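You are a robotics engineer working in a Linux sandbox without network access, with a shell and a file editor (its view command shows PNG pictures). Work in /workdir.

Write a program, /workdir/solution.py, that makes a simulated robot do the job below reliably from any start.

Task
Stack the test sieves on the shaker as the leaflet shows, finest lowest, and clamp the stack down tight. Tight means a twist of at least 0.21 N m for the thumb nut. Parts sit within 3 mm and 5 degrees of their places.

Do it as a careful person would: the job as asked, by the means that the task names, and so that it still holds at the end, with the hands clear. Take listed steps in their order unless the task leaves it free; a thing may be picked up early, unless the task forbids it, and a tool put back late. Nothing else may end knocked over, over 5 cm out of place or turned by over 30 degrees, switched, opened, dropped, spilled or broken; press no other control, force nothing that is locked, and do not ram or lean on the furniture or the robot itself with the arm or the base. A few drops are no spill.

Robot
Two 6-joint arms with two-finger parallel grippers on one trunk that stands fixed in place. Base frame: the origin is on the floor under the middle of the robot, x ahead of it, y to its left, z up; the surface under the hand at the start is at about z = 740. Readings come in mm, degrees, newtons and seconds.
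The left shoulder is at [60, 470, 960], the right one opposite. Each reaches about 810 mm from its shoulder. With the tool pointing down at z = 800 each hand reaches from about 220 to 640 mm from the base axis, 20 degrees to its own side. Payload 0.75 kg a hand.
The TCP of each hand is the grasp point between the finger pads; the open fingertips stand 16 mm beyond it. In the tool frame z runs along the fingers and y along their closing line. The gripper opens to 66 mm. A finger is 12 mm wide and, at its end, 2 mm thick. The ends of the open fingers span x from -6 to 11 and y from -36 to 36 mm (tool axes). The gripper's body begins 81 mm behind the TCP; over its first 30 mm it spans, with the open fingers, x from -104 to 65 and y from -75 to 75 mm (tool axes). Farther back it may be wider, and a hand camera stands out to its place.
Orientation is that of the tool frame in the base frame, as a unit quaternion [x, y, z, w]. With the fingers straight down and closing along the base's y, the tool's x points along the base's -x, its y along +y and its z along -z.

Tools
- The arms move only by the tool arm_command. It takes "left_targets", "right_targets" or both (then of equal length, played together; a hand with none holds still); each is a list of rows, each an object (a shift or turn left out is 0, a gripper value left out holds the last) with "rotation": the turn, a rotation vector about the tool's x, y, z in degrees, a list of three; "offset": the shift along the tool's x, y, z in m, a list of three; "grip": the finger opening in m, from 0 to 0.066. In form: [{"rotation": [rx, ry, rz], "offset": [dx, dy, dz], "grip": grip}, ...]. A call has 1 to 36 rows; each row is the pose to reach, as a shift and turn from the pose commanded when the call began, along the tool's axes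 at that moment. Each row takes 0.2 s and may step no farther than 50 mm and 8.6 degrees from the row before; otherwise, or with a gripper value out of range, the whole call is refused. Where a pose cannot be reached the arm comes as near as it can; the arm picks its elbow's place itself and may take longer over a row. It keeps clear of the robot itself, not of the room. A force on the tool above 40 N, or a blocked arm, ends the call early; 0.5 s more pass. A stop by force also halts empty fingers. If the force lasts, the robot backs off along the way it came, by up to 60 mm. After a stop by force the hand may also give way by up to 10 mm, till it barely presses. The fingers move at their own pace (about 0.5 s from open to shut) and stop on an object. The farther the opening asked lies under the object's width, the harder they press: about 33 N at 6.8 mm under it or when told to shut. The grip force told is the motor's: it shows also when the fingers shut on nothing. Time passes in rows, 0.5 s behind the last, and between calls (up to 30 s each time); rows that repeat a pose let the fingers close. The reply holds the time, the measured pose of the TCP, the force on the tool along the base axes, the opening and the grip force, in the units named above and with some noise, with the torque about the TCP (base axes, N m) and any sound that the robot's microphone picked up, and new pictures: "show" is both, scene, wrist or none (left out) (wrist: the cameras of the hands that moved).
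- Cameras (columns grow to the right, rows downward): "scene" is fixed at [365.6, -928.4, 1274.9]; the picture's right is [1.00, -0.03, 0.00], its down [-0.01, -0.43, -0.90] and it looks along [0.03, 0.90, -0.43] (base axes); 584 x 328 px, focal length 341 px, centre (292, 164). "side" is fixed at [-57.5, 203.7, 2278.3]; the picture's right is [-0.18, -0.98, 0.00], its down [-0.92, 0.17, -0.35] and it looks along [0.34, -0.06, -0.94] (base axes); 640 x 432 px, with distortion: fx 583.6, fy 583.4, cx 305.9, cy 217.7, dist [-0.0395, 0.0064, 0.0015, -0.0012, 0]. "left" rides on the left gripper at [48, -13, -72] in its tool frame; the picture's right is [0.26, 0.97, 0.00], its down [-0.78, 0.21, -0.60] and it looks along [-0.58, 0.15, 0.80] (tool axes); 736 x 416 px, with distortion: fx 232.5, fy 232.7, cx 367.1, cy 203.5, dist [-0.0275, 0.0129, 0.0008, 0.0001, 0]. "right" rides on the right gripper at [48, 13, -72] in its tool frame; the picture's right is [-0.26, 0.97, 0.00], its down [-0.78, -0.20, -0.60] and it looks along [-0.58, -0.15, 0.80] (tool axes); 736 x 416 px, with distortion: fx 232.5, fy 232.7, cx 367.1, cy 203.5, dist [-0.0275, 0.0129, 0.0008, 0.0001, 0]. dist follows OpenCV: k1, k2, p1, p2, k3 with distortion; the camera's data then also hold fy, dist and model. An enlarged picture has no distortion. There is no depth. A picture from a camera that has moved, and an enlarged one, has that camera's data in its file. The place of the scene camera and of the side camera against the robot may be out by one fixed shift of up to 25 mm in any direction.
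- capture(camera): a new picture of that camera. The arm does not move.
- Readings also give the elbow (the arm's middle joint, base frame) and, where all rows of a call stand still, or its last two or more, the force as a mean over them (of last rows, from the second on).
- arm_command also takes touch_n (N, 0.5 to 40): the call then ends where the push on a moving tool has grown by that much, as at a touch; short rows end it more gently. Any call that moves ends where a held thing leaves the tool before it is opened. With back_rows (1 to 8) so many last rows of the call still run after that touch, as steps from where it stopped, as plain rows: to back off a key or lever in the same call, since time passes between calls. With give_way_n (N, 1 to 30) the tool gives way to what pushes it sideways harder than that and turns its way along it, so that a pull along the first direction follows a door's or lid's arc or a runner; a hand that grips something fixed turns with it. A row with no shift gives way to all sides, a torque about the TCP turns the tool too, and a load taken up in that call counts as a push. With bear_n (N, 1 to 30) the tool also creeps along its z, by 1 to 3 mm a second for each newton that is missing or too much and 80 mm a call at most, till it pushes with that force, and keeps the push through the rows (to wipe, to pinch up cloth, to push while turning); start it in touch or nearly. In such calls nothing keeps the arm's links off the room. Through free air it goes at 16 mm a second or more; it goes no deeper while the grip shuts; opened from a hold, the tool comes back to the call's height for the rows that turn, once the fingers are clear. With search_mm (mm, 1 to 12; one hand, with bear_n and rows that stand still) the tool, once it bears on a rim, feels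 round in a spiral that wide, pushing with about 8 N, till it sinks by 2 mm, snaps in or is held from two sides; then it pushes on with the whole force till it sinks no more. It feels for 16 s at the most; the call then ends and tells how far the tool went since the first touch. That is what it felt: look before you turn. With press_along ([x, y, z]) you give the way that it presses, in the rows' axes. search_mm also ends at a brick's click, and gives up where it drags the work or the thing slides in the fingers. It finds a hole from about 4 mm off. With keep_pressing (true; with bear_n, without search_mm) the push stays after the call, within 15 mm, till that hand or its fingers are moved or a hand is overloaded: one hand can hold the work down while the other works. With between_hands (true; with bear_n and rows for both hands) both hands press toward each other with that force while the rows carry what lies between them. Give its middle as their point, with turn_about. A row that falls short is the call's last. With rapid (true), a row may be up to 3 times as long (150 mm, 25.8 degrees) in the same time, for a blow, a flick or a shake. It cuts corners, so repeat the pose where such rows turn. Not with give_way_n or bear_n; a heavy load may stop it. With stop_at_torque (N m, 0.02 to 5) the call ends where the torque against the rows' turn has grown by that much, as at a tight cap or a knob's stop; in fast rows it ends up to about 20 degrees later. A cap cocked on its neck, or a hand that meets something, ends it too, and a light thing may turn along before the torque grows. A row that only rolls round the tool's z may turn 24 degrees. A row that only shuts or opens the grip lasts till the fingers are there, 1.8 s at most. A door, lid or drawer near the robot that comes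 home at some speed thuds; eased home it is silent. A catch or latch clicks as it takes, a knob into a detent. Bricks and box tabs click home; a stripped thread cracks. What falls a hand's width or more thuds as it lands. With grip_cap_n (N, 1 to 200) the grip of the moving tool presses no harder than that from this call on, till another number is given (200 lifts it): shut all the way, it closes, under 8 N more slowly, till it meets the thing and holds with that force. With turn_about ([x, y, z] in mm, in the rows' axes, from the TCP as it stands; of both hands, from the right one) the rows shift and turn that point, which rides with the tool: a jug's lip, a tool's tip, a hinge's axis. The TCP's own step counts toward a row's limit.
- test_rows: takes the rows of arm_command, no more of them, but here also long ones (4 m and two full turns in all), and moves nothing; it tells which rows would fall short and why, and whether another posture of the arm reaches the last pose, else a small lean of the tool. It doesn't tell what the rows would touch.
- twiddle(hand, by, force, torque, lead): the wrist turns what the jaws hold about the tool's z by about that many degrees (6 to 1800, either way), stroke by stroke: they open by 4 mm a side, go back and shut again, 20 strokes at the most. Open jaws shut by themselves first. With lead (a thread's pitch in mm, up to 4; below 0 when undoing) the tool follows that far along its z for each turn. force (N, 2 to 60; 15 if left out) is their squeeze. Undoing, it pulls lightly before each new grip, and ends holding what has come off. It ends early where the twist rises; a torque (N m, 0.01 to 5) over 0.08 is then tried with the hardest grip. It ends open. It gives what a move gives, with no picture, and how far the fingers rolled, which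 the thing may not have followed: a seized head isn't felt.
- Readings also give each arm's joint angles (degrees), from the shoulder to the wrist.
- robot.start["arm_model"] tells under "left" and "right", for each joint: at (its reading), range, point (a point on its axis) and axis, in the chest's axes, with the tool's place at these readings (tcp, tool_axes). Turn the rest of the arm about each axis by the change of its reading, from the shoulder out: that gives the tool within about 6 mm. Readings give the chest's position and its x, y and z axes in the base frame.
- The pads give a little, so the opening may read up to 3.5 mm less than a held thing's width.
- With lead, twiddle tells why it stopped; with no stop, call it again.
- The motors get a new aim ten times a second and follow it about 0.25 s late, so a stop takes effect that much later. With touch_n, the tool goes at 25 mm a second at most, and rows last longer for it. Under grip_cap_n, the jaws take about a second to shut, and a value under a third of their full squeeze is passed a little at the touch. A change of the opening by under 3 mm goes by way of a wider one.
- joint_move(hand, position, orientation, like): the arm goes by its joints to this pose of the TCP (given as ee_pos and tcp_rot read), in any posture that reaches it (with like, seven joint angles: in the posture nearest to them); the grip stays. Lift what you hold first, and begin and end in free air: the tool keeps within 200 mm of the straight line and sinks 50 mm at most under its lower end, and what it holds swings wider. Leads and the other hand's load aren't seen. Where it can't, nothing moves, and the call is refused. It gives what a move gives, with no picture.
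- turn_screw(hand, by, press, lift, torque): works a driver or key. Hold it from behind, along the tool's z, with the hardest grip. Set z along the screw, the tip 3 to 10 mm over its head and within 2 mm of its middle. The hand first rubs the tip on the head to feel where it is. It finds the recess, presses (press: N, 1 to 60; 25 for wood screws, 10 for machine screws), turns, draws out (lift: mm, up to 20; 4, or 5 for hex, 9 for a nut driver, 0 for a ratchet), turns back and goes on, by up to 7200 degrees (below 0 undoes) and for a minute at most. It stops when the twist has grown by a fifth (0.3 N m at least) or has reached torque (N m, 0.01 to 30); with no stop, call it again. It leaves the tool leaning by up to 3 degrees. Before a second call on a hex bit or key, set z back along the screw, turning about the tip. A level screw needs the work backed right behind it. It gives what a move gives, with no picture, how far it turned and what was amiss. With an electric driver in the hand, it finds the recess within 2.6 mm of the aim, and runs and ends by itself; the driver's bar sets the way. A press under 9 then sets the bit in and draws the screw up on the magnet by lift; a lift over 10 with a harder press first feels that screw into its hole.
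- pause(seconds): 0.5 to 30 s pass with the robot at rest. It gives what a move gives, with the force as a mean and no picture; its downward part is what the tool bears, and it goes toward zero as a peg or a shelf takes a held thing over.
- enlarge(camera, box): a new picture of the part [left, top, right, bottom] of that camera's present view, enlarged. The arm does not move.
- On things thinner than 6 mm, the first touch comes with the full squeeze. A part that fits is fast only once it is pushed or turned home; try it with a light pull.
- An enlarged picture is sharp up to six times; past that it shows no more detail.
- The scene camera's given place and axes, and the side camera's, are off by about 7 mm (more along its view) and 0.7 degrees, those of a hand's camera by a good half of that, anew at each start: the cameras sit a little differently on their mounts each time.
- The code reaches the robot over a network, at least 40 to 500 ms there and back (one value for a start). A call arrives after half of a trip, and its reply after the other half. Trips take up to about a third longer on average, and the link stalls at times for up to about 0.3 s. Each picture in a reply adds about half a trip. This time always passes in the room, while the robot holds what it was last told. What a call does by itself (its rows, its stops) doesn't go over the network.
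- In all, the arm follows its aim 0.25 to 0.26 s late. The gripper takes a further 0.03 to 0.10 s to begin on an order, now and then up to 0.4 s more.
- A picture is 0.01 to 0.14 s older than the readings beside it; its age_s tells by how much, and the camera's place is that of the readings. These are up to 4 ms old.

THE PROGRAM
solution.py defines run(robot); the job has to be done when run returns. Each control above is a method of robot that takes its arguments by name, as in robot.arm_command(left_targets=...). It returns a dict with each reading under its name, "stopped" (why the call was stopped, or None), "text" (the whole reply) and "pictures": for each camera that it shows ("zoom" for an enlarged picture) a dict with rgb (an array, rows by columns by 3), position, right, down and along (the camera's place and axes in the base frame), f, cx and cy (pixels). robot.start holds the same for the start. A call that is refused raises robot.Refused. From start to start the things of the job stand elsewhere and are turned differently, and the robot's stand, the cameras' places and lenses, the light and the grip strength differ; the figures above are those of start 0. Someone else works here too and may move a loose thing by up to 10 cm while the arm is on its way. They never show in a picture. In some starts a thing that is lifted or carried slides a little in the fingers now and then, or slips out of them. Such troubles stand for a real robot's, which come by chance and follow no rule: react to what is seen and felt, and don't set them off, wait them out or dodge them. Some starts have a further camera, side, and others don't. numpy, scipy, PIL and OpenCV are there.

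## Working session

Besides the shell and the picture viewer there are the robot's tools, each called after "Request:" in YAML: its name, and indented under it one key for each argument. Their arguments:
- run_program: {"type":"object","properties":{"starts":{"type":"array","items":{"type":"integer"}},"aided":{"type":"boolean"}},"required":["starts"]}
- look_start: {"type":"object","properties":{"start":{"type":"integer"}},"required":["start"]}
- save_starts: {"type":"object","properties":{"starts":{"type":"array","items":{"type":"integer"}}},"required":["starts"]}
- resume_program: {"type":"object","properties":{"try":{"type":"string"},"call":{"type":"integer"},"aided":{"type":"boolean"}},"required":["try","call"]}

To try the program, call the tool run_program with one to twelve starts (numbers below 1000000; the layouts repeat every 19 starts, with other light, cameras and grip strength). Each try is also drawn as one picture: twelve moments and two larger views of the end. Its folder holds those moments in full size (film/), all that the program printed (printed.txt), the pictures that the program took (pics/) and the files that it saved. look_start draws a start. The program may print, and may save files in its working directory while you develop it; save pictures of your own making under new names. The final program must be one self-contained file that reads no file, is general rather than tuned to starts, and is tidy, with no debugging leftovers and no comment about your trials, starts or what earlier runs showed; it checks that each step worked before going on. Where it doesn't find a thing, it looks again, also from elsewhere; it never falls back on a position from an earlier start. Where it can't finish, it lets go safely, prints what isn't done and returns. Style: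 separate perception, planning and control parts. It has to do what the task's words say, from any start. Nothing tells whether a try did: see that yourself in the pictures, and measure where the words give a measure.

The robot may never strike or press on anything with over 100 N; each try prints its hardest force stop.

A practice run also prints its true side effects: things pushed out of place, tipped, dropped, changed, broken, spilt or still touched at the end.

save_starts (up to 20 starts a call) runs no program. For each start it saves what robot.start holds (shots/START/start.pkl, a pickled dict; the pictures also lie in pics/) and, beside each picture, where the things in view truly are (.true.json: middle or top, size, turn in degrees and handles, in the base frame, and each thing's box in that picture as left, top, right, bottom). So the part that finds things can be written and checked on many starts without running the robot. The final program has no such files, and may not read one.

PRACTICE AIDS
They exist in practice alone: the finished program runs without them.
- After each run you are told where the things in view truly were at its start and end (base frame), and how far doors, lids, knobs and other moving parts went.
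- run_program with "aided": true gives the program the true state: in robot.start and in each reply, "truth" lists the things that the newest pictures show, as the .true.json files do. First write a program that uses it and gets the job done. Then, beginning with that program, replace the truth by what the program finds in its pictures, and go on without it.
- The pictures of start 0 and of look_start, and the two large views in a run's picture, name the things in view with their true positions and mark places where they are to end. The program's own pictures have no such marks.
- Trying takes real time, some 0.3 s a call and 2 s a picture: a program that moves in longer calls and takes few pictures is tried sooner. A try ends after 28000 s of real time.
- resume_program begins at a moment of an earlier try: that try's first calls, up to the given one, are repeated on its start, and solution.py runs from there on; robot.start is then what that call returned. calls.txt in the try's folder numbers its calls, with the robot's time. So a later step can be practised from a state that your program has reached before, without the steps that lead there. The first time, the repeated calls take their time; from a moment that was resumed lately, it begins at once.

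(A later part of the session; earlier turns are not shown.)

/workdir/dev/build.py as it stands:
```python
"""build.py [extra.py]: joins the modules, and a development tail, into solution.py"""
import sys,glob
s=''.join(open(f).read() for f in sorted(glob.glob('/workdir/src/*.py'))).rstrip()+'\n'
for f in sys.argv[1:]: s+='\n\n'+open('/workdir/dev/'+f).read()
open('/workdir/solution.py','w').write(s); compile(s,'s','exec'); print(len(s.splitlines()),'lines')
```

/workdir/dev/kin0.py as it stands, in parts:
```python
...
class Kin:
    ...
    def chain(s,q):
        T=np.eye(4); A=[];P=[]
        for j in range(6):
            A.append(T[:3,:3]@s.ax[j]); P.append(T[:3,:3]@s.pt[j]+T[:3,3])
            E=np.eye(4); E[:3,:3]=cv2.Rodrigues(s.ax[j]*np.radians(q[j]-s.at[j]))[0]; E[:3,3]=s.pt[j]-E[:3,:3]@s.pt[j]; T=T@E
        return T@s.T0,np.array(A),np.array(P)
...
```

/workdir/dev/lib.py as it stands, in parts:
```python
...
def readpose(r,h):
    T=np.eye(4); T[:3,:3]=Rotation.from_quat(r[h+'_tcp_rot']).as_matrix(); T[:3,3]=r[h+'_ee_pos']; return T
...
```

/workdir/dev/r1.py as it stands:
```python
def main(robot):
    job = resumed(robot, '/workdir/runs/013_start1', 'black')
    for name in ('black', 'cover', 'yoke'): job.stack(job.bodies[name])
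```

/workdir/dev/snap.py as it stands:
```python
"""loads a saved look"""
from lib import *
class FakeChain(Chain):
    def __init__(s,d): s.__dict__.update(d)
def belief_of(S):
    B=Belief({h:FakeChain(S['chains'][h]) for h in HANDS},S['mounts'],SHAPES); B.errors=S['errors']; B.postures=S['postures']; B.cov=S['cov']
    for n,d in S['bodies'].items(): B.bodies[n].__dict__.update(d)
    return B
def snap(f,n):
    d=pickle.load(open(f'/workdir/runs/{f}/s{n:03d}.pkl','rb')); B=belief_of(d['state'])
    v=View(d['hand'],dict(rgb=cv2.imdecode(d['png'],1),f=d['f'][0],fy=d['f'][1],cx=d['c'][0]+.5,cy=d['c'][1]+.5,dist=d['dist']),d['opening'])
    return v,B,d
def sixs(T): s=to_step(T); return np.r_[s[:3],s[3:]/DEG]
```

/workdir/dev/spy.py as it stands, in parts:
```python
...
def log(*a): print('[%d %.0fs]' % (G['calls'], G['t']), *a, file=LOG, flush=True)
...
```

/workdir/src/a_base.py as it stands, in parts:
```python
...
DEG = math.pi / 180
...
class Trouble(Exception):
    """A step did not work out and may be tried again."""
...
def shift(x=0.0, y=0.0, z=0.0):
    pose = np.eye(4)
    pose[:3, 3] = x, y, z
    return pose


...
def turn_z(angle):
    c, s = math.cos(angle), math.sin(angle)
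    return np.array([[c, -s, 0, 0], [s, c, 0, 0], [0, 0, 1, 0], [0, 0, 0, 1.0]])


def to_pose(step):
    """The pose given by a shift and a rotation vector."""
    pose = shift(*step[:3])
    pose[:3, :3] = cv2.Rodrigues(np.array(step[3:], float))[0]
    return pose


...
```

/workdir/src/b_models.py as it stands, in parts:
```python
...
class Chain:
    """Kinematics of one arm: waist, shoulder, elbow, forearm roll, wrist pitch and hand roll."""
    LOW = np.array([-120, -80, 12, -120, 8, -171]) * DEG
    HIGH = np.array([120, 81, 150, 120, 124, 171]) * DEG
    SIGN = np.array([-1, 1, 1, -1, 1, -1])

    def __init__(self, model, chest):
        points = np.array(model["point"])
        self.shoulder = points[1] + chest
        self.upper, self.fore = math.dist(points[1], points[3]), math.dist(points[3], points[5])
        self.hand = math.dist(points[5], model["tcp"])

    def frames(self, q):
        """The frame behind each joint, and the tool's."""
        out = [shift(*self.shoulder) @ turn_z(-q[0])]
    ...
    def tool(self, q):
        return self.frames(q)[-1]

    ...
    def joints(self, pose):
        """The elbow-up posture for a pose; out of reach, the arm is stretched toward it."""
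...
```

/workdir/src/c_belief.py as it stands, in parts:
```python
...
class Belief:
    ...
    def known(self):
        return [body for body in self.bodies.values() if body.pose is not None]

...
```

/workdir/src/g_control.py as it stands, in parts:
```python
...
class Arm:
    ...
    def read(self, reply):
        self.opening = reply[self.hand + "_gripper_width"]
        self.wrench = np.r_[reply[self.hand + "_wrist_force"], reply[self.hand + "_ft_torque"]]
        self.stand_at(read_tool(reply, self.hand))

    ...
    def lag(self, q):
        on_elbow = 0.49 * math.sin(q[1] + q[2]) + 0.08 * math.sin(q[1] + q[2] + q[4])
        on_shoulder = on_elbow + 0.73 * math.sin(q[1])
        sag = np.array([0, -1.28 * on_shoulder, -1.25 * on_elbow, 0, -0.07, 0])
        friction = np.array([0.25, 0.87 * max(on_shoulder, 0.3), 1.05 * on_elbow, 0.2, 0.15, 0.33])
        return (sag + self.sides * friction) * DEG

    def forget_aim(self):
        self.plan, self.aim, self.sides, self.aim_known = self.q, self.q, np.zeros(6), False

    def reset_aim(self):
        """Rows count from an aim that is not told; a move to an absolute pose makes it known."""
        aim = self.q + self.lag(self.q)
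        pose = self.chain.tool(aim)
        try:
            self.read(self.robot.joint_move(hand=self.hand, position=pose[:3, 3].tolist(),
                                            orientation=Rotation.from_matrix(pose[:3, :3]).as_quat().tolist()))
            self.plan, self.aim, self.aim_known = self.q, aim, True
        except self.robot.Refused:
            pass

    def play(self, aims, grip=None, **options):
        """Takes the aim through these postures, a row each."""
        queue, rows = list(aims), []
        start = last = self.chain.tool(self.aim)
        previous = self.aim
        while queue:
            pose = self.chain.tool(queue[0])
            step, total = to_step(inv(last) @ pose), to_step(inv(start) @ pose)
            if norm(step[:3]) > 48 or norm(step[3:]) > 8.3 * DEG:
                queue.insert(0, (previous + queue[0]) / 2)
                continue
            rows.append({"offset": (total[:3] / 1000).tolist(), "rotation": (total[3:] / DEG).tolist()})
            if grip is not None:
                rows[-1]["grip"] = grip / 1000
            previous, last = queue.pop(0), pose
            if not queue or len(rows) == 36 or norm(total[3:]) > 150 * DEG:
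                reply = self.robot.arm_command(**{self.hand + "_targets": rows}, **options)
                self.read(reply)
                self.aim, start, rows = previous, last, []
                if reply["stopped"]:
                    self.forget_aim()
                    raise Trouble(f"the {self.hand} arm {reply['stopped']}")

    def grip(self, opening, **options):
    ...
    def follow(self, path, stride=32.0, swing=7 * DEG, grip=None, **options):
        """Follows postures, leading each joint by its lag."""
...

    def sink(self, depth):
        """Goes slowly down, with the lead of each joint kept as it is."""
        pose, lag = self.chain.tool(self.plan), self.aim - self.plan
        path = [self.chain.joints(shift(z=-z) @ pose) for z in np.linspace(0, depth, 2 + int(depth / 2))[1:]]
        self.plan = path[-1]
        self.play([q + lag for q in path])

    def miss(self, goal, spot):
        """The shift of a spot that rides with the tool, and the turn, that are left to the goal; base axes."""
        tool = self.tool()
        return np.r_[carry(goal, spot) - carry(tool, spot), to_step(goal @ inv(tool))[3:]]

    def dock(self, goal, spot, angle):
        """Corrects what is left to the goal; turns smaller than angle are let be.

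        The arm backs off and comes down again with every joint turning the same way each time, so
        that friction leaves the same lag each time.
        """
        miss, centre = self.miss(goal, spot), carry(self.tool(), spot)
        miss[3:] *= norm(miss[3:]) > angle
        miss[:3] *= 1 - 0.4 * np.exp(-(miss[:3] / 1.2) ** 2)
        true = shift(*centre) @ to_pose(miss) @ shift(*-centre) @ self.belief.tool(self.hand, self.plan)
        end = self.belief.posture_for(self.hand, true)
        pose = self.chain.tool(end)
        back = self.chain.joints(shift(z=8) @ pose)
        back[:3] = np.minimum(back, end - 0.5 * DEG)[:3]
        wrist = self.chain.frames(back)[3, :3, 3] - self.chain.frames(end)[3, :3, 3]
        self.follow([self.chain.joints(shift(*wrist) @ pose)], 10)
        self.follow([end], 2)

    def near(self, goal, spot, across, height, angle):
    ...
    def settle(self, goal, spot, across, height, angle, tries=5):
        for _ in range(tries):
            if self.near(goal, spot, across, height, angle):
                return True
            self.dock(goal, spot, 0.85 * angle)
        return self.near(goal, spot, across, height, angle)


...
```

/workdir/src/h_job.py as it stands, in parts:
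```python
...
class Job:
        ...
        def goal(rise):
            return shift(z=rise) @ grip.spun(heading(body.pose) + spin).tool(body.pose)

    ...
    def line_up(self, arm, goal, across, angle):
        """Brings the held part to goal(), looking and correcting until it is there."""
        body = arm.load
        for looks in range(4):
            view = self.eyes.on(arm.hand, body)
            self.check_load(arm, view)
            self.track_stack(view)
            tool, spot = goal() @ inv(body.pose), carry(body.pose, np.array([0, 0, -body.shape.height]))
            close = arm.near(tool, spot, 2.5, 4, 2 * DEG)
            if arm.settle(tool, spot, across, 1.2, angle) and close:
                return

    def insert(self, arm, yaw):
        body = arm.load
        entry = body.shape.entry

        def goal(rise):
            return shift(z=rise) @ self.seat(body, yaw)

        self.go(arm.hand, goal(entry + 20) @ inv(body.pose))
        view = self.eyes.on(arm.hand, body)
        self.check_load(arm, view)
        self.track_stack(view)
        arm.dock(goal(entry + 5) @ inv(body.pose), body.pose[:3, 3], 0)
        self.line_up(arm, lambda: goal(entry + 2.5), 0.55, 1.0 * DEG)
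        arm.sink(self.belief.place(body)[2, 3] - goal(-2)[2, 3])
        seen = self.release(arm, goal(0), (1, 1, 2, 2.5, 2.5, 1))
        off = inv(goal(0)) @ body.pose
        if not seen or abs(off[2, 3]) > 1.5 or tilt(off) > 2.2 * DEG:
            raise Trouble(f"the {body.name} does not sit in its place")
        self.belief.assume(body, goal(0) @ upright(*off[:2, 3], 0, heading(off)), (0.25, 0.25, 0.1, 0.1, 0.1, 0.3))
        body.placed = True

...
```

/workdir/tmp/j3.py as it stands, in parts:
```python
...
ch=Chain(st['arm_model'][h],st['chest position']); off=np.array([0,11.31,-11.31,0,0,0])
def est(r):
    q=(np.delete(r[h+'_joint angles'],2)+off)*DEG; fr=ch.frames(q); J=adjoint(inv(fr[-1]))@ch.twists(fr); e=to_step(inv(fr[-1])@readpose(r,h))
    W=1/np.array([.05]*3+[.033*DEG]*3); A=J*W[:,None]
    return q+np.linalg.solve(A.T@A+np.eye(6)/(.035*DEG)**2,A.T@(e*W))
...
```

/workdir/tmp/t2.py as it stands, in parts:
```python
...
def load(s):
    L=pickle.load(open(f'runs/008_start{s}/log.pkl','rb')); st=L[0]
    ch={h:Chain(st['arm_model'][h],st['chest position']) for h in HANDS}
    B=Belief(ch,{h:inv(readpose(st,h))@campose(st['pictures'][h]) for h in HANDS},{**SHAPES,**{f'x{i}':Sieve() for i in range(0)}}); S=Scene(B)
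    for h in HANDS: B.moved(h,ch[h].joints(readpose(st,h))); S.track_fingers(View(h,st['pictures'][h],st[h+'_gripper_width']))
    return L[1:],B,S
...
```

View /workdir/runs/015_start1/film.png

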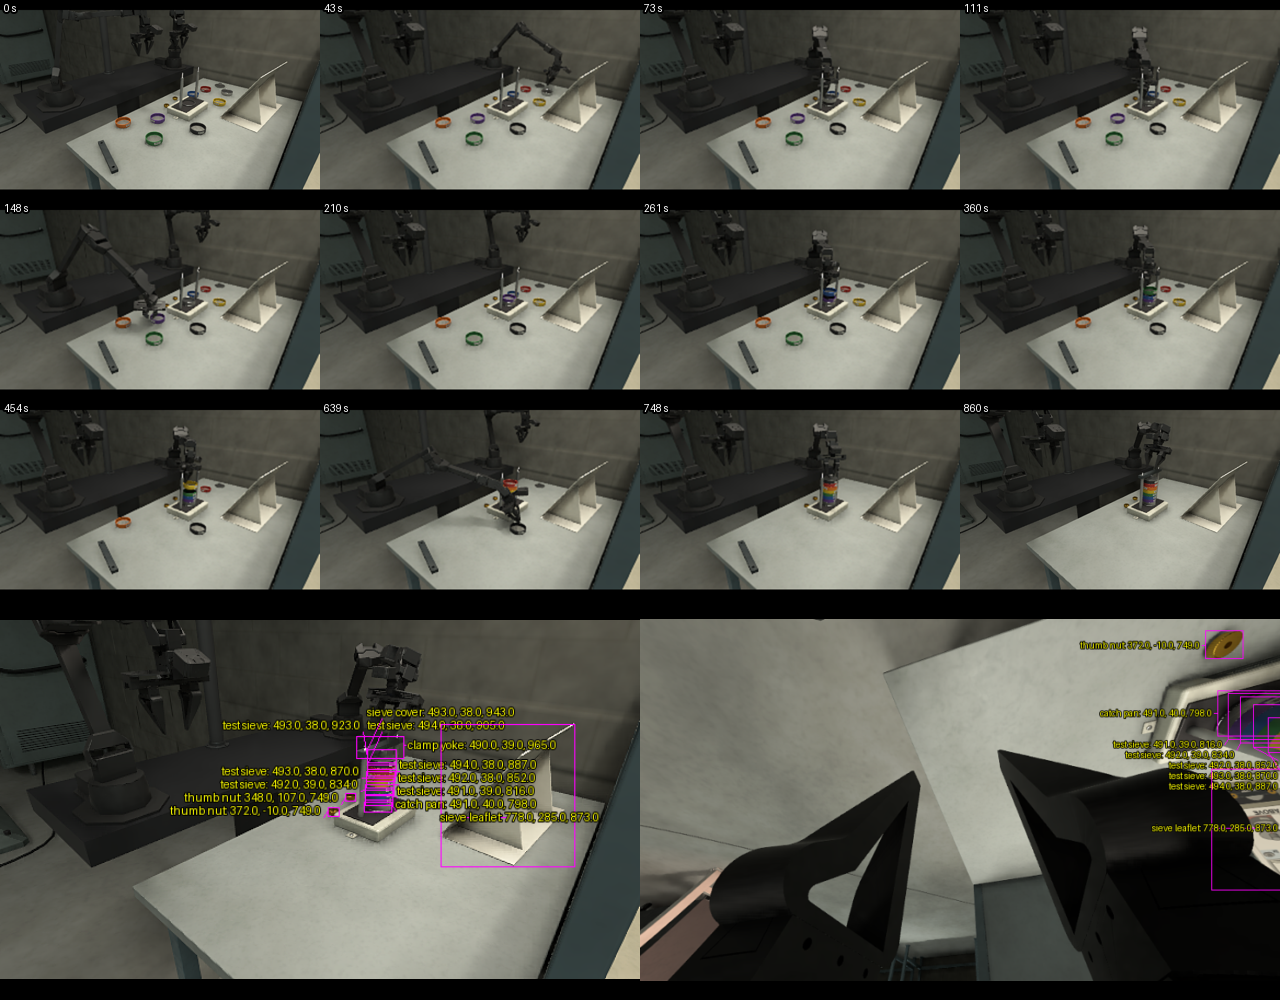

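```bash
cd /workdir && cat > tmp/j7.py <<'EOF'
import sys; sys.path.insert(0,'/workdir/dev')
from snap import *
f,mark,hand,a,b=sys.argv[1:6]
S=pickle.load(open(f'/workdir/runs/{f}/mark_{mark}.pkl','rb')); B=belief_of(S); ch=B.chains[hand]
T=ch.tool(S['arms'][hand]['aim']); M=pickle.load(open(f'/workdir/runs/{f}/moves.pkl','rb')); pa=pq=None
for n,name,k,r in M:
    if n<=S['calls'] or hand+'_targets' not in k: continue
    row=k[hand+'_targets'][-1]; T=T@to_pose(np.r_[np.array(row['offset'])*1000,np.array(row['rotation'])*DEG])
    aim=ch.joints(T); q=ch.joints(readpose(r,hand))
    if int(a)<=n<=int(b): print(n,len(k[hand+'_targets']),'da',(aim-pa)/DEG,'dq',(q-pq)/DEG,'d',(aim-q)/DEG)
    pa,pq=aim,q
print(q/DEG)
EOF
python tmp/j7.py 015_start1 cover left 357 377; python tmp/j7.py 015_start1 cover left 413 431
```

```text
357 3 da [-0.96 -3.    1.46 -0.63  0.54  0.73] dq [-0.4  -0.83 -0.41 -0.69  1.66  0.32] d [-0.27 -1.72 -1.35 -0.08 -0.06  0.47]
358 12 da [ 1.    2.44  3.06 -0.12 -3.88  0.28] dq [ 0.3   1.63  2.14 -0.1  -3.79  0.33] d [ 0.43 -0.91 -0.43 -0.11 -0.16  0.42]
360 4 da [-0.63 -4.19  0.54 -0.14  1.24 -1.21] dq [ 0.1  -1.92 -0.07 -0.06  1.67 -0.57] d [-0.31 -3.18  0.18 -0.19 -0.59 -0.23]
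361 11 da [ 1.    2.43  2.65 -0.13 -3.47  0.98] dq [ 0.15  0.75  2.05 -0.1  -3.28  0.08] d [ 0.54 -1.5   0.78 -0.22 -0.79  0.67]
362 3 da [-0.95 -2.92 -2.52  0.51  2.78 -0.94] dq [-0.17 -1.64 -1.31  0.33  2.45 -0.04] d [-0.25 -2.79 -0.43 -0.04 -0.46 -0.23]
363 11 da [ 1.    2.43  3.59 -0.52 -3.35  0.99] dq [ 0.52  0.37  3.62 -0.57 -3.84  0.45] d [ 0.23 -0.73 -0.46  0.01  0.02  0.31]
364 3 da [-1.24 -2.27 -3.58  0.59  3.19 -1.23] dq [-0.66 -1.13 -3.14  0.46  3.43 -0.53] d [-0.35 -1.87 -0.91  0.14 -0.22 -0.39]
365 11 da [ 1.    2.43  3.57 -0.52 -3.34  0.99] dq [ 0.3   1.43  2.31 -0.48 -2.84  0.3 ] d [ 0.35 -0.87  0.36  0.09 -0.71  0.29]
366 3 da [-0.87 -2.46 -2.84  0.49  2.63 -0.87] dq [-0.17 -0.76 -1.73  0.41  2.22 -0.03] d [-0.35 -2.57 -0.75  0.17 -0.3  -0.55]
367 11 da [ 1.    2.43  3.48 -0.52 -3.24  0.99] dq [ 0.32  1.31  1.98 -0.42 -2.66  0.05] d [ 0.33 -1.46  0.75  0.06 -0.87  0.4 ]
368 4 da [-1.01 -2.33 -4.57  0.53  4.24 -0.99] dq [-0.39 -1.7  -3.24  0.5   3.8  -0.23] d [-0.3  -2.08 -0.58  0.09 -0.43 -0.37]
369 11 da [ 1.    2.43  3.62 -0.52 -3.38  0.98] dq [ 0.22  1.07  3.22 -0.24 -3.58 -0.08] d [ 0.49 -0.72 -0.19 -0.2  -0.23  0.7 ]
371 3 da [-0.98 -4.36  1.89  0.72 -0.61 -0.76] dq [-0.13 -2.4   1.64  0.32 -0.62  0.15] d [-0.36 -2.68  0.06  0.2  -0.22 -0.21]
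372 10 da [ 1.    2.41  2.18 -0.53 -2.71  1.  ] dq [ 0.36  0.56  2.98 -0.44 -3.07  0.6 ] d [ 0.27 -0.83 -0.74  0.12  0.14  0.19]
373 4 da [-1.1  -2.22 -4.31  0.56  3.88 -1.09] dq [-0.6  -0.64 -3.84  0.63  4.09 -0.63] d [-0.22 -2.41 -1.21  0.04 -0.07 -0.27]
374 10 da [ 1.    2.41  3.36 -0.53 -3.11  0.99] dq [ 0.36  0.55  2.8  -0.5  -3.21  0.18] d [ 0.41 -0.55 -0.66  0.02  0.03  0.54]
375 3 da [-0.94 -2.47 -2.55  0.51  2.35 -0.94] dq [-0.29 -0.48 -2.94  0.49  3.   -0.01] d [-0.23 -2.54 -0.27  0.04 -0.62 -0.39]
376 10 da [ 1.    2.41  3.27 -0.53 -3.02  1.  ] dq [ 0.38  0.75  3.09 -0.56 -3.18  0.23] d [ 0.4  -0.88 -0.09  0.07 -0.47  0.38]
377 6 da [ 0.   -0.29  2.45  0.03 -2.16 -0.13] dq [ 0.14 -0.31  2.34 -0.16 -2.36  0.14] d [ 0.26 -0.86  0.03  0.26 -0.27  0.11]
[ 36.4   51.7   31.91  27.18  77.49 -54.25]
413 2 da [-0.34 -3.12  2.02  0.   -0.04 -0.89] dq [-0.21  0.01 -0.79 -0.    1.59  0.28] d [-0.27 -3.09 -0.02  0.35 -0.83 -0.37]
414 11 da [ 1.    2.38  2.37  0.08 -3.08 -0.89] dq [ 0.18  0.25  2.24  0.09 -3.38 -1.09] d [ 0.55 -0.97  0.11  0.34 -0.53 -0.17]
416 3 da [-0.81 -2.84 -1.95 -0.47  2.07  1.29] dq [ 0.   -1.39 -0.51 -0.49  1.42  0.9 ] d [-0.26 -2.41 -1.34  0.36  0.12  0.21]
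417 10 da [ 1.    2.38  3.31  0.49 -2.96 -1.49] dq [ 0.29  0.45  2.66  0.51 -2.78 -1.07] d [ 0.45 -0.49 -0.68  0.34 -0.07 -0.22]
418 3 da [-1.14 -2.31 -3.26 -0.05  2.91  1.32] dq [-0.42 -0.92 -1.26 -0.13  1.94  0.42] d [-0.27 -1.88 -2.68  0.42  0.91  0.68]
419 10 da [ 1.    2.38  3.3   0.1  -2.95 -1.49] dq [ 0.19  1.42  0.41  0.12 -1.27 -0.48] d [ 0.54 -0.92  0.21  0.4  -0.78 -0.32]
420 3 da [-0.95 -2.44 -3.14 -0.5   2.84  1.49] dq [-0.12 -0.23 -2.85 -0.47  2.61  0.94] d [-0.29 -3.13 -0.08  0.37 -0.54  0.23]
421 10 da [ 1.    2.38  3.29  0.5  -2.94 -1.49] dq [ 0.4   0.31  2.98  0.16 -2.82 -0.83] d [ 0.31 -1.06  0.23  0.7  -0.67 -0.43]
422 3 da [-1.09 -2.4  -3.57 -0.49  3.26  1.54] dq [-0.55 -0.65 -3.    0.07  3.09  0.99] d [-0.22 -2.81 -0.34  0.15 -0.5   0.12]
423 10 da [ 1.    2.38  3.32  0.49 -2.97 -1.5 ] dq [ 0.37  0.17  3.32 -0.09 -3.39 -0.95] d [ 0.41 -0.61 -0.33  0.72 -0.09 -0.43]
424 3 da [-0.92 -2.56 -2.66 -0.48  2.5   1.37] dq [-0.3  -1.07 -0.84  0.14  2.03  0.48] d [-0.21 -2.09 -2.15  0.09  0.39  0.46]
425 10 da [ 1.    2.37  3.27  0.5  -2.92 -1.48] dq [ 0.23  0.89  1.65  0.26 -2.41 -0.74] d [ 0.56 -0.61 -0.53  0.33 -0.12 -0.28]
427 3 da [-0.93 -2.12 -3.93 -0.55  3.26  1.71] dq [ 0.04 -0.56 -3.09 -0.71  3.05  1.27] d [-0.41 -2.17 -1.37  0.49  0.09  0.17]
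428 10 da [ 1.    2.38  3.32  0.49 -2.97 -1.5 ] dq [ 0.11  1.32  1.73  0.54 -2.24 -0.85] d [ 0.48 -1.12  0.21  0.45 -0.64 -0.48]
429 3 da [-1.1  -2.5  -3.27 -0.47  3.07  1.44] dq [-0.36 -1.12 -1.94 -0.22  2.25  0.69] d [-0.26 -2.49 -1.12  0.19  0.19  0.27]
430 10 da [ 1.    2.38  3.32  0.49 -2.97 -1.5 ] dq [ 0.16  0.82  2.12  0.47 -2.18 -1.19] d [ 0.58 -0.94  0.08  0.22 -0.61 -0.04]
431 16 da [-0.   -0.61  7.15  0.84 -5.79 -3.16] dq [ 0.15 -0.51  6.48  0.93 -5.6  -3.09] d [ 0.43 -1.04  0.75  0.13 -0.79 -0.12]
[ 36.4   51.7   31.91  27.18  77.49 -54.25]
```

```bash
cd /workdir && cat dev/x1.py dev/x2.py tmp/j5.py tmp/j6.py
```

```text
import pickle
np.set_printoptions(precision=2,suppress=True,linewidth=200)
def run(robot):
    st=robot.start
    ch={h:Chain(st['arm_model'][h],st['chest position']) for h in HANDS}
    B=Belief(ch,{h:inv(read_tool(st,h))@read_camera(st['pictures'][h]) for h in HANDS},{})
    A={h:Arm(robot,h,B) for h in HANDS}; log=[]
    def jm(a,T):
        r=robot.joint_move(hand=a.hand,position=T[:3,3].tolist(),orientation=Rotation.from_matrix(T[:3,:3]).as_quat().tolist())
        q0=a.q; a.read(r); a.aim=a.chain.joints(T); print('jm t',r['time'],'dir',np.sign(a.q-q0),'lag',(a.aim-a.q)/DEG,'err',read_tool(r,a.hand)[:3,3]-T[:3,3]); return r
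    r=jm(A['right'],shift(330,-430,1080)@tool_down(0)); print(r['text'][:600])
    r=robot.capture(camera='left'); print(list(r.keys()))
    a=A['left']
    for T in (shift(400,330,950)@tool_down(0),shift(450,60,1060)@tool_down(-90*DEG,-25*DEG) ,shift(500,250,850)@tool_down(-90*DEG,10*DEG)):
        if a.chain.room(a.chain.joints(T))<5*DEG: print('skip'); continue
        jm(a,T); q=a.aim.copy(); print('q',q/DEG)
        for k in range(2):
            a.read(robot.pause(seconds=5)); print(' creep',(a.aim-a.q)/DEG)
        for s in(1,-1,1,-1):
            a.play([q+s*np.array([1,1,-1,1,1,1])*x*DEG for x in(1,2)]); print(' ',s,(a.aim-a.q)/DEG)
        a.play([q])
        d=np.array([1,1,-1,1,1,1])
        for s in(1,-1):
            for i in range(14):
                a.play([a.aim+s*d*a.SLACK*(.2 if s>0 else .3)]); log.append((a.aim.copy(),a.q.copy())); print('    ',(a.aim-q)/DEG,(a.q-q)/DEG)
    pickle.dump(log,open('log.pkl','wb'))
import pickle
def run(robot):
    log=[robot.start]; last=[robot.start]
    def jm(h,T):
        last[0]=robot.joint_move(hand=h,position=T[:3,3].tolist(),orientation=Rotation.from_matrix(T[:3,:3]).as_quat().tolist())
    def keep(h,r,key):
        p=dict(r['pictures'][key]); p['hand']=h; p['read']={k:v for k,v in last[0].items() if k not in('pictures','text')}; log.append(p)
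    robot.arm_command(left_targets=[{'grip':0.004}],right_targets=[{'grip':0.004}])
    jm('right',shift(335,-290,1060)@tool_down(15*DEG))
    for h,y in(('left',110),('left',480),('right',-290)):
        yaw=(-15 if h=='left' else 15)*DEG
        for x,z,l in((335,1060,0),(440,1050,10)):
            jm(h,shift(x,y,z)@tool_down(yaw,l*DEG))
            if l==0 and y!=480: keep(h,robot.capture(camera=h),h)
            keep(h,robot.enlarge(camera=h,box=[160,0,576,235]),'zoom')
    pickle.dump(log,open('log.pkl','wb'))
import sys; sys.path.insert(0,'tmp')
from j3 import *
O=pickle.load(open(f'runs/{sys.argv[1]}/x3.pkl','rb')); tags=[o[0] for o in O]
for tag in dict.fromkeys(tags):
    I=[o for o in O if o[0]==tag][1:]; A=np.array([o[1] for o in I]); Q=np.array([est(o[2]) for o in I])
    E=np.array([ch.tool(q)[:3,3]-ch.tool(a)[:3,3] for a,q in zip(A,Q)]); E=E@turn_z(-A[0,0])[:3,:3]
    print(tag,'lag',((A-Q)/DEG).mean(0),'sd',((A-Q)/DEG).std(0),'rad,tan,z',E.std(0))
import sys; sys.path.insert(0,'dev')
from lib import *
rows=[]
def lever(ch,q):
    fr=ch.frames(q); p=lambda i:fr[i,:3,3]; c=carry(fr[-1],np.array([0,0,-130.])); u=fr[1,:3,1]
    def mom(i,pts): return sum(m*np.cross(x-p(i),[0,0,-1])@u for m,x in pts)
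    return mom(1,[(.8,(p(1)+p(2))/2),(.8,(p(2)+p(3))/2),(1.2,c)])/1000, mom(2,[(.8,(p(2)+p(3))/2),(1.2,c)])/1000
for s in range(19,29):
    L=pickle.load(open(f'runs/008_start{s}/log.pkl','rb')); st=L[0]; ch={h:Chain(st['arm_model'][h],st['chest position']) for h in HANDS}
    prev={h:ch[h].joints(readpose(st,h)) for h in HANDS}; k=1
    for h,y in(('left',110),('left',480),('right',-290)):
        yaw=(-15 if h=='left' else 15)*DEG
        for x,z,l in((335,1060,0),(440,1050,10)):
            a=ch[h].joints(shift(x,y,z)@tool_down(yaw,l*DEG))
            if l==0 and y!=480: k+=1
            q=ch[h].joints(readpose(L[k]['read'],h)); k+=1
            rows.append((s,h,*lever(ch[h],q),(q-prev[h])/DEG,(a-q)/DEG)); prev[h]=q
for f in sys.argv[1:]:
  M=pickle.load(open(f'runs/{f}/moves.pkl','rb')); st=pickle.load(open(f'runs/{f}/start.pkl','rb'))
  ch={h:Chain(st['arm_model'][h],st['chest position']) for h in HANDS}; cmd={}; prev={}
  for n,name,k,r in M:
    if name=='joint_move':
        h=k['hand']; T=shift(*k['position']); T[:3,:3]=Rotation.from_quat(k['orientation']).as_matrix(); cmd[h]=T
    elif name=='arm_command':
        h='left' if 'left_targets' in k else 'right'; row=k[h+'_targets'][-1]
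        if h not in cmd: continue
        cmd[h]=cmd[h]@to_pose(np.r_[np.array(row['offset'])*1000,np.array(row['rotation'])*DEG])
    if r['stopped']: cmd.pop(h); continue
    q=ch[h].joints(readpose(r,h))
    if h in prev and abs(q-prev[h]).max()>3*DEG: rows.append((int(f.split('start')[1]),h,*lever(ch[h],q),(q-prev[h])/DEG,(ch[h].joints(cmd[h])-q)/DEG))
    prev[h]=q
im=np.full((800,1500,3),255,np.uint8)
for j in range(6):
    x0,y0=30+500*(j%3),130+400*(j//3)
    for v in np.arange(-2.5,1.1,.5): cv2.line(im,(x0,int(y0-100*v)),(x0+450,int(y0-100*v)),(200,200,200) if v else (0,0,0))
    for v in np.arange(0,1.3,.2): cv2.line(im,(x0+int(v*380),y0-100),(x0+int(v*380),y0+250),(220,220,220))
    for s,h,l1,l2,d,lag in rows:
        if abs(d[j])>.5: cv2.circle(im,(int(x0+380*(l2 if j==2 else l1)),int(y0-100*lag[j])),3,(0,0,255) if d[j]>0 else (255,0,0),-1 if h=='left' else 1)
cv2.imwrite('tmp/a.png',im)
```

```bash
cd /workdir && cat > dev/x4.py <<'EOF'
def main(robot):
    job=Job(robot); arm=job.arms['left']; arm.reset_aim(); out=[]; rng=np.random.default_rng(0); ch=arm.chain
    def jm(a,like=True):
        T=ch.tool(a); d=a/DEG; k=dict(like=[d[0],d[1]-11.31,0,d[2]+11.31,d[3],d[4],d[5]]) if like else {}
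        arm.read(robot.joint_move(hand='left',position=T[:3,3].tolist(),orientation=Rotation.from_matrix(T[:3,:3]).as_quat().tolist(),**k)); arm.aim=a
    q0=np.array([20,55,22,20,65,-50.])*DEG
    jm(q0); print(ch.tool(q0)[:3,3]); print(G['last']['text'][-500:])
    print(robot.test_rows(left_targets=[{'offset':[0.002,0,0]}])['text'])
    def rec(tag): out.append((tag,arm.aim.copy(),{k:v for k,v in G['last'].items() if k!='pictures'}))
    away=np.array([-1,-3,-2.5,-1,1.5,1.2])*DEG
    for tag in ('like','nolike','rows','hold'):
        for i in range(12):
            a=q0+rng.uniform(-.3,.3,6)*DEG
            if tag=='rows': arm.play([a+away*k for k in (1,1,.75,.5,.25,0)])
            elif tag=='hold': arm.play([a+away*k for k in (1,1,.75,.5,.25,0,0,0,0,0)])
            else: jm(a+away,tag=='like'); jm(a,tag=='like')
            rec(tag)
    for j in range(6):
        jm(q0+away); jm(q0)
        for i in range(8):
            a=arm.aim.copy(); a[j]-=np.sign(away[j])*.1*DEG; jm(a); rec('step%d'%j)
    pickle.dump(out,open('x3.pkl','wb'))
EOF
python dev/build.py spy.py x4.py; cat tmp/j3.py | head -20
```

```text
1603 lines
import sys; sys.path.insert(0,'dev')
from lib import *
st=pickle.load(open(f'runs/010_start0/start.pkl','rb')); h='left'
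ch=Chain(st['arm_model'][h],st['chest position']); off=np.array([0,11.31,-11.31,0,0,0])
def est(r):
    q=(np.delete(r[h+'_joint angles'],2)+off)*DEG; fr=ch.frames(q); J=adjoint(inv(fr[-1]))@ch.twists(fr); e=to_step(inv(fr[-1])@readpose(r,h))
    W=1/np.array([.05]*3+[.033*DEG]*3); A=J*W[:,None]
    return q+np.linalg.solve(A.T@A+np.eye(6)/(.035*DEG)**2,A.T@(e*W))
def plot(A,Q,k=40):
    im=np.full((1200,1400,3),255,np.uint8); dx=1380/len(A)
    for j in range(6):
        y0=100+200*j
        for v in np.arange(-2,2.1,.5): cv2.line(im,(0,int(y0-k*v)),(1400,int(y0-k*v)),(225,225,225) if v%1 else (190,190,190))
        c=Q[:,j].mean(); lag=(A-Q)[:,j].mean()
        for D,col in((A[:,j]-c-lag,(255,0,0)),(Q[:,j]-c,(0,0,255))):
            P=np.c_[10+dx*np.arange(len(D)),y0-k*D].astype(np.int32); cv2.polylines(im,[P],False,col)
            for p in P: cv2.circle(im,tuple(map(int,p)),2,col,-1)
        cv2.putText(im,'j%d lag %.2f'%(j,lag),(5,y0-70),0,.6,(0,0,0),1)
    cv2.imwrite('tmp/a.png',im)
if __name__=='__main__':
```

Request:
run_program:
  starts: [1]

```text
start 1: the program ran to its end; ended at 187 s after 135 calls; force stops 0; side effects: none; picture: runs/016_start1/film.png
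truly, at the start (base frame, mm): catch pan middle [561.0, 424.0, 752.0], turned -82.0 degrees; test sieve middle [433.0, -159.0, 752.0], turned -3.0 degrees; test sieve middle [402.0, 238.0, 752.0], turned -73.0 degrees; test sieve middle [536.0, -298.0, 752.0], turned -116.0 degrees; test sieve middle [589.0, 242.0, 752.0], turned 178.0 degrees; test sieve middle [331.0, -304.0, 752.0], turned -87.0 degrees; test sieve middle [419.0, 382.0, 752.0], turned 171.0 degrees; test sieve middle [639.0, -103.0, 752.0], turned 55.0 degrees; sieve cover middle [459.0, 537.0, 753.0], turned 42.0 degrees; clamp yoke middle [464.0, -491.0, 747.0], turned -19.0 degrees; thumb nut middle [372.0, -10.0, 749.0], turned -112.0 degrees; thumb nut middle [348.0, 107.0, 749.0], turned -180.0 degrees
truly, at the end (base frame, mm): catch pan middle [561.0, 424.0, 752.0], turned -82.0 degrees; test sieve middle [433.0, -159.0, 752.0], turned -3.0 degrees; test sieve middle [402.0, 238.0, 752.0], turned -73.0 degrees; test sieve middle [536.0, -298.0, 752.0], turned -116.0 degrees; test sieve middle [589.0, 242.0, 752.0], turned 178.0 degrees; test sieve middle [331.0, -304.0, 752.0], turned -87.0 degrees; test sieve middle [419.0, 382.0, 752.0], turned 171.0 degrees; test sieve middle [639.0, -103.0, 752.0], turned 55.0 degrees; sieve cover middle [459.0, 537.0, 753.0], turned 42.0 degrees; clamp yoke middle [464.0, -491.0, 747.0], turned -19.0 degrees; thumb nut middle [372.0, -10.0, 749.0], turned -112.0 degrees; thumb nut middle [348.0, 107.0, 749.0], turned -180.0 degrees; sieve leaflet middle [778.0, 285.0, 873.0], turned -94.0 degrees
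[ 662.04  184.95 1056.14]

left_joint angles: [20.1, 44.0, 0.0, 34.9, 19.6, 65.1, -49.5]
left_elbow: [296.2, 383.4, 1134.5]
right_ee_pos: [273.3, -94.3, 1063.8]
right_tcp_rot: [-0.001, 1.0, -0.009, -0.005]
right_wrist_force: [-1.2, -1.3, -1.2]
right_ft_torque: [0.05, -0.08, 0.02]
right_gripper_width: 66.6
right_grasp_force: 0.0
right_joint angles: [60.4, 15.5, 0.0, 68.7, 0.1, 96.9, 60.2]
right_elbow: [128.4, -352.6, 1231.1]
chest position: [-0.1, 0.0, 960.0]
chest axes: [[1.0, 0.0, 0.0], [0.0, 1.0, 0.0], [0.0, 0.0, 1.0]]
every row is in reach
```

```bash
cd /workdir && cat > tmp/j8.py <<'EOF'
import sys; sys.path.insert(0,'tmp')
from j3 import *
O=pickle.load(open(f'runs/{sys.argv[1]}/x3.pkl','rb')); tags=[o[0] for o in O]
for tag in dict.fromkeys(tags):
    I=[o for o in O if o[0]==tag]; A=np.array([o[1] for o in I]); Q=np.array([est(o[2]) for o in I])
    E=np.array([ch.tool(q)[:3,3]-ch.tool(a)[:3,3] for a,q in zip(A,Q)]); E=E@turn_z(-A[0,0])[:3,:3]
    if tag.startswith('step'): j=int(tag[-1]); print(tag,'dq',np.diff(Q[:,j])/DEG,'others range',np.ptp(Q,axis=0)/DEG)
    else: print(tag,'lag',((A-Q)/DEG).mean(0),'sd',((A-Q)/DEG).std(0),'rad,tan,z',E.std(0), np.diff([o[2]['time'] for o in I]).mean())
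EOF
python tmp/j8.py 016_start1
```

```text
like lag [ 0.34 -0.43 -0.39  0.36 -0.14 -0.31] sd [0.05 0.2  0.45 0.11 0.33 0.17] rad,tan,z [0.2  0.46 0.76] 2.272727272727273
nolike lag [ 0.33 -0.42 -0.38  0.39 -0.16 -0.36] sd [0.05 0.22 0.45 0.13 0.32 0.18] rad,tan,z [0.17 0.4  0.39] 2.263636363636364
rows lag [ 0.32 -0.65 -0.23  0.35 -0.22 -0.32] sd [0.07 0.47 0.88 0.12 0.48 0.18] rad,tan,z [0.74 0.6  1.44] 2.209090909090909
hold lag [ 0.3  -0.41 -0.82  0.28  0.03 -0.22] sd [0.09 0.32 0.62 0.15 0.41 0.19] rad,tan,z [0.55 0.91 2.82] 3.0545454545454542
step0 dq [0.07 0.1  0.09 0.09 0.1  0.16 0.2 ] others range [0.82 0.61 0.59 0.15 0.74 0.07]
step1 dq [ 0.28  0.18  0.04  0.    0.46  0.02 -0.02] others range [0.06 0.98 0.5  0.09 0.32 0.34]
step2 dq [ 0.26  0.18  0.45  0.08  0.88 -0.05  0.19] others range [0.09 0.16 1.99 0.34 0.91 0.45]
step3 dq [-0.    0.    0.62 -0.02  0.    0.62  0.1 ] others range [0.05 0.54 0.43 1.33 0.64 0.55]
step4 dq [-0.03  0.27  0.04 -0.73  0.21 -0.76 -0.07] others range [0.04 0.68 0.7  0.25 1.35 0.43]
step5 dq [ 0.01 -0.    0.    0.    0.01 -0.92 -0.  ] others range [0.03 0.26 0.42 0.34 0.37 0.93]
```

```bash
cd /workdir && python - <<'EOF'
p='src/g_control.py'; s=open(p).read()
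old=s[s.index("    def reset_aim(self):"):s.index("    def play(self")]
new='''    def reset_aim(self):
        """Rows count from an aim that is not told; a move to an absolute pose makes it known."""
        self.plan = self.q
        self.glide(self.q + self.lag(self.q))

    def glide(self, aim):
        """One short move by the joints, which ends more exactly than rows do."""
        pose = self.chain.tool(aim)
        try:
            reply = self.robot.joint_move(hand=self.hand, position=pose[:3, 3].tolist(),
                                          orientation=Rotation.from_matrix(pose[:3, :3]).as_quat().tolist(),
                                          like=(np.insert(aim, 2, 0) / DEG + self.chain.READING).tolist())
        except self.robot.Refused as e:
            log('REFUSED', e)
            return self.play([aim])
        self.aim, self.aim_known = aim, True
        self.take(reply)

    def take(self, reply):
        self.read(reply)
        if reply["stopped"]:
            self.forget_aim()
            raise Trouble(f"the {self.hand} arm stopped: {reply['stopped']}")

'''
s=s.replace(old,new)
s=s.replace('''                self.read(reply)
                self.aim, start, rows = previous, last, []
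                if reply["stopped"]:
                    self.forget_aim()
                    raise Trouble(f"the {self.hand} arm {reply['stopped']}")
''','''                self.aim, start, rows = previous, last, []
                self.take(reply)
''')
old=s[s.index("    def sink(self"):s.index("    def miss(self")]
new='''    def sink(self, depth):
        """Goes down, with the lead of each joint kept as it is."""
        lag, self.plan = self.aim - self.plan, self.chain.joints(shift(z=-depth) @ self.chain.tool(self.plan))
        self.glide(self.plan + lag)

    def step_to(self, q):
        self.sides, self.plan = np.where(abs(q - self.plan) > 0.06 * DEG, np.sign(q - self.plan), self.sides), q
        self.glide(q + self.lag(q))

'''
s=s.replace(old,new)
s=s.replace('''        self.follow([self.chain.joints(shift(*wrist) @ pose)], 10)
        self.follow([end], 2)
''','''        self.step_to(self.chain.joints(shift(*wrist) @ pose))
        self.step_to(end)
''')
open(p,'w').write(s)
p='src/b_models.py'; s=open(p).read()
s=s.replace("    SIGN = np.array([-1, 1, 1, -1, 1, -1])\n","    SIGN = np.array([-1, 1, 1, -1, 1, -1])\n    READING = np.array([0, -11.31, 0, 11.31, 0, 0, 0])\n")
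open(p,'w').write(s)
p='src/h_job.py'; s=open(p).read()
s=s.replace("arm.settle(tool, spot, across, 1.2, angle)","arm.settle(tool, spot, across, 1.8, angle)").replace("goal(entry + 2.5), 0.55,","goal(entry + 3), 0.65,")
open(p,'w').write(s)
EOF
python dev/build.py spy.py r1.py
```

```text
1597 lines
```

Request:
resume_program:
  try: "013_start1"
  call: 317
  aided: true

```text
start 1: the program ran to its end; ended at 775 s after 97 calls; force stops 0; side effects: none; picture: runs/017_start1/film.png
truly, at the start (base frame, mm): catch pan middle [561.0, 424.0, 752.0], turned -82.0 degrees; test sieve middle [433.0, -159.0, 752.0], turned -3.0 degrees; test sieve middle [402.0, 238.0, 752.0], turned -73.0 degrees; test sieve middle [536.0, -298.0, 752.0], turned -116.0 degrees; test sieve middle [589.0, 242.0, 752.0], turned 178.0 degrees; test sieve middle [331.0, -304.0, 752.0], turned -87.0 degrees; test sieve middle [419.0, 382.0, 752.0], turned 171.0 degrees; test sieve middle [639.0, -103.0, 752.0], turned 55.0 degrees; sieve cover middle [459.0, 537.0, 753.0], turned 42.0 degrees; clamp yoke middle [464.0, -491.0, 747.0], turned -19.0 degrees; thumb nut middle [372.0, -10.0, 749.0], turned -112.0 degrees; thumb nut middle [348.0, 107.0, 749.0], turned -180.0 degrees
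truly, at the end (base frame, mm): catch pan middle [491.0, 40.0, 798.0], turned -2.0 degrees; test sieve middle [491.0, 39.0, 816.0], turned -84.0 degrees; test sieve middle [492.0, 39.0, 834.0], turned 90.0 degrees; test sieve middle [492.0, 38.0, 852.0], turned 83.0 degrees; test sieve middle [493.0, 38.0, 870.0], turned 90.0 degrees; test sieve middle [493.0, 38.0, 887.0], turned -13.0 degrees; test sieve middle [494.0, 38.0, 905.0], turned -89.0 degrees; test sieve middle [494.0, 38.0, 923.0], turned 86.0 degrees; sieve cover middle [494.0, 37.0, 943.0], turned -77.0 degrees; clamp yoke middle [490.0, 39.0, 965.0], turned 90.0 degrees; thumb nut middle [372.0, -10.0, 749.0], turned -112.0 degrees; thumb nut middle [348.0, 107.0, 749.0], turned -180.0 degrees; sieve leaflet middle [778.0, 285.0, 873.0], turned -94.0 degrees
```

```bash
cd /workdir && cut -c1-200 runs/017_start1/log.txt | grep -v -E "look|track" | sed 's/  */ /g'
```

```text
[317 0s] stack black
[317 0s] park left
[320 631s] MOVE black label right twist -90 lean 35 spin 475 turn 36 cost 7.4 None 1.0s
[320 631s] pick black right
[324 637s] dock [ 2.24 -0.72 -26.61 -0.11 -0.15 -0.02] -> [-0.04 -0.46 2.44 0.11 -0.36 -0.07]
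[327 640s] dock [-0.41 0.42 3.3 0. -0.55 0.01] -> [-0.01 -1.98 -3.2 0.04 -0.31 0.03]
[329 643s] dock [-0.01 -1.98 -3.2 0.04 -0.31 0.03] -> [-0.2 0.31 -0.56 -0.08 -0.27 -0.36]
[330 644s] sink 17.6 [ 0.71 1.57 2.05 0.19 -0.07 -0.18] F [-1.2 -0.3 2.7 -0.06 0.14 0.05] w 19.7
[333 647s] insert right 
[337 657s] dock [ 1.16 0.74 -15.3 0.03 0.11 0.37] -> [ 1.76 -1.69 1.69 0.32 -0.17 -0.45]
[340 660s] dock [ 1.66 -1.66 0.26 0.27 -0.19 -0.36] -> [ 0.19 0.2 -0.4 0.28 -0.12 -0.53]
[341 661s] sink 11.4 [-1.43 0.09 -0.97 -0.3 0.2 0.24] F [ 3.8 5.7 6.6 -0.26 0.08 -0.08] w 0.9
[341 661s] release black [-1.2 0.3 -1.03 -0.02 0.08 0.29]
[344 664s] rests True [-1.06 0.4 -0.53 0.04 0.19 0. ]
[344 664s] stack cover
[344 664s] MOVE cover left twist 0 lean 24 spin 60 turn -120 cost 2.2 None 0.7s
[344 664s] pick cover left
[344 664s] park right
[349 677s] dock [ -2.66 0.78 -27.9 0.03 0.05 0.16] -> [ 2.59 -1.76 -1.16 -0.04 -0.05 -0.5 ]
[352 680s] dock [ 1.95 -1.81 -0.39 -0.11 0.06 -0.47] -> [ 0.61 -0.47 -0.91 -0.01 -0.07 -0.53]
[353 681s] sink 17.9 [ 0.02 0.1 0.38 -0.03 0.04 -0.09] F [2. 0.6 3.4 0.01 0.1 0.01] w 43.6
[356 684s] insert left 
[360 696s] dock [ 2.02 -0.82 -12.43 -0.61 -0.03 0.21] -> [-1.8 0.3 -0.66 0.01 -0.21 -0.18]
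[363 699s] dock [-1.09 0.37 -1.56 -0.1 -0.21 -0.09] -> [-1.01 0.18 -1.21 -0.06 -0.38 -0.14]
[365 701s] dock [-1.01 0.18 -1.21 -0.06 -0.38 -0.14] -> [-0.43 -0.56 0.63 -0.2 -0.45 -0.28]
[367 703s] dock [-0.43 -0.56 0.63 -0.2 -0.45 -0.28] -> [ 0.18 0.61 -0.38 0.01 -0.57 -0.35]
[368 704s] sink 11.4 [-0.36 0.53 -1.58 0.07 0.19 -0.3 ] F [ 3.1 -2.6 4.9 0.23 0.04 0.11] w 23.1
[368 704s] release cover [ 0.78 0.85 -0.42 -0.28 -0.26 0.65]
[371 708s] rests True [-0.02 -0.21 -0.82 0.34 -0.08 0. ]
[371 708s] stack yoke
[371 708s] MOVE yoke right twist 0 lean 0 spin 342 turn 108 cost 3.0 [315.85 -93.11] 0.2s
[371 708s] pick yoke right
[371 708s] park left
[376 719s] dock [ -0.11 -1.99 -28.11 -0.04 0.1 0.16] -> [-0.89 -0.63 -0.76 -0.25 0.23 -0.25]
[378 721s] sink 17.2 [ 0.23 0.09 -0.07 -0.01 0.07 -0.04] F [ 3.5 -0.3 2.9 0.03 0.06 -0.13] w 44.2
[381 724s] set_down right 
[385 732s] dock [ 1.12 1.04 -13.05 -0.17 -0.97 -0.3 ] -> [-0.28 -1.51 -2.38 -0.12 0.38 -0.11]
[386 734s] sink 12.9 [-0.32 1.23 -1.27 0.16 -0.16 0.01] F [-1. 0.9 7.6 -0.28 0.18 -0.13] w 23.5
[386 734s] release yoke [ 0. 0. -1.23 0.22 -0.04 0. ]
[389 736s] rests True [-0.22 -0.72 -0.01 -0. -0. -0.2 ]
[389 736s] MOVE yoke left twist 0 lean 30 spin 270 turn 0 cost 2.8 None 0.0s
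[389 736s] pick yoke left
[389 736s] park right
[394 750s] dock [ -2.19 -2.19 -29.33 -0.19 0.26 0.43] -> [ 0.35 -0.1 0.52 0.24 -0.27 -0.16]
[397 753s] dock [ 0.84 -2.03 2.82 -0.23 -0.13 0.11] -> [-0.26 2.69 -3.01 -0.05 0.12 -0.21]
[399 755s] dock [-0.26 2.69 -3.01 -0.05 0.12 -0.21] -> [-0.2 -1.06 0.95 0.05 -0.16 -0.09]
[400 756s] sink 16.1 [ 1.97 -1.09 -0.69 -0.37 -0.17 -0.16] F [-3.5 8.3 7.3 0.19 -0.01 0.09] w 44.0
[403 759s] insert left 
[407 767s] dock [-0.17 0.12 -9.95 -0.31 -0.38 0.06] -> [-0.16 -1.14 -1.24 0.2 -0.08 -0.26]
[410 770s] dock [-0. -1.21 -2.14 0.1 -0.25 -0.12] -> [-0.49 -0.02 -1.15 0.11 -0.23 -0.28]
[411 771s] sink 32.1 [ 1.33 1.37 -3.13 0.51 0.09 0.7 ] F [ 9.1 -4.1 9.5 0.38 0.08 -0.02] w 23.6
[411 771s] release yoke [ 1.19 -0.81 1.12 -0.15 -0.61 -0.42]
[414 774s] rests True [-0.04 -0.24 -0.33 0.02 -0.79 -0.48]
[414 774s] END cpu 12
```

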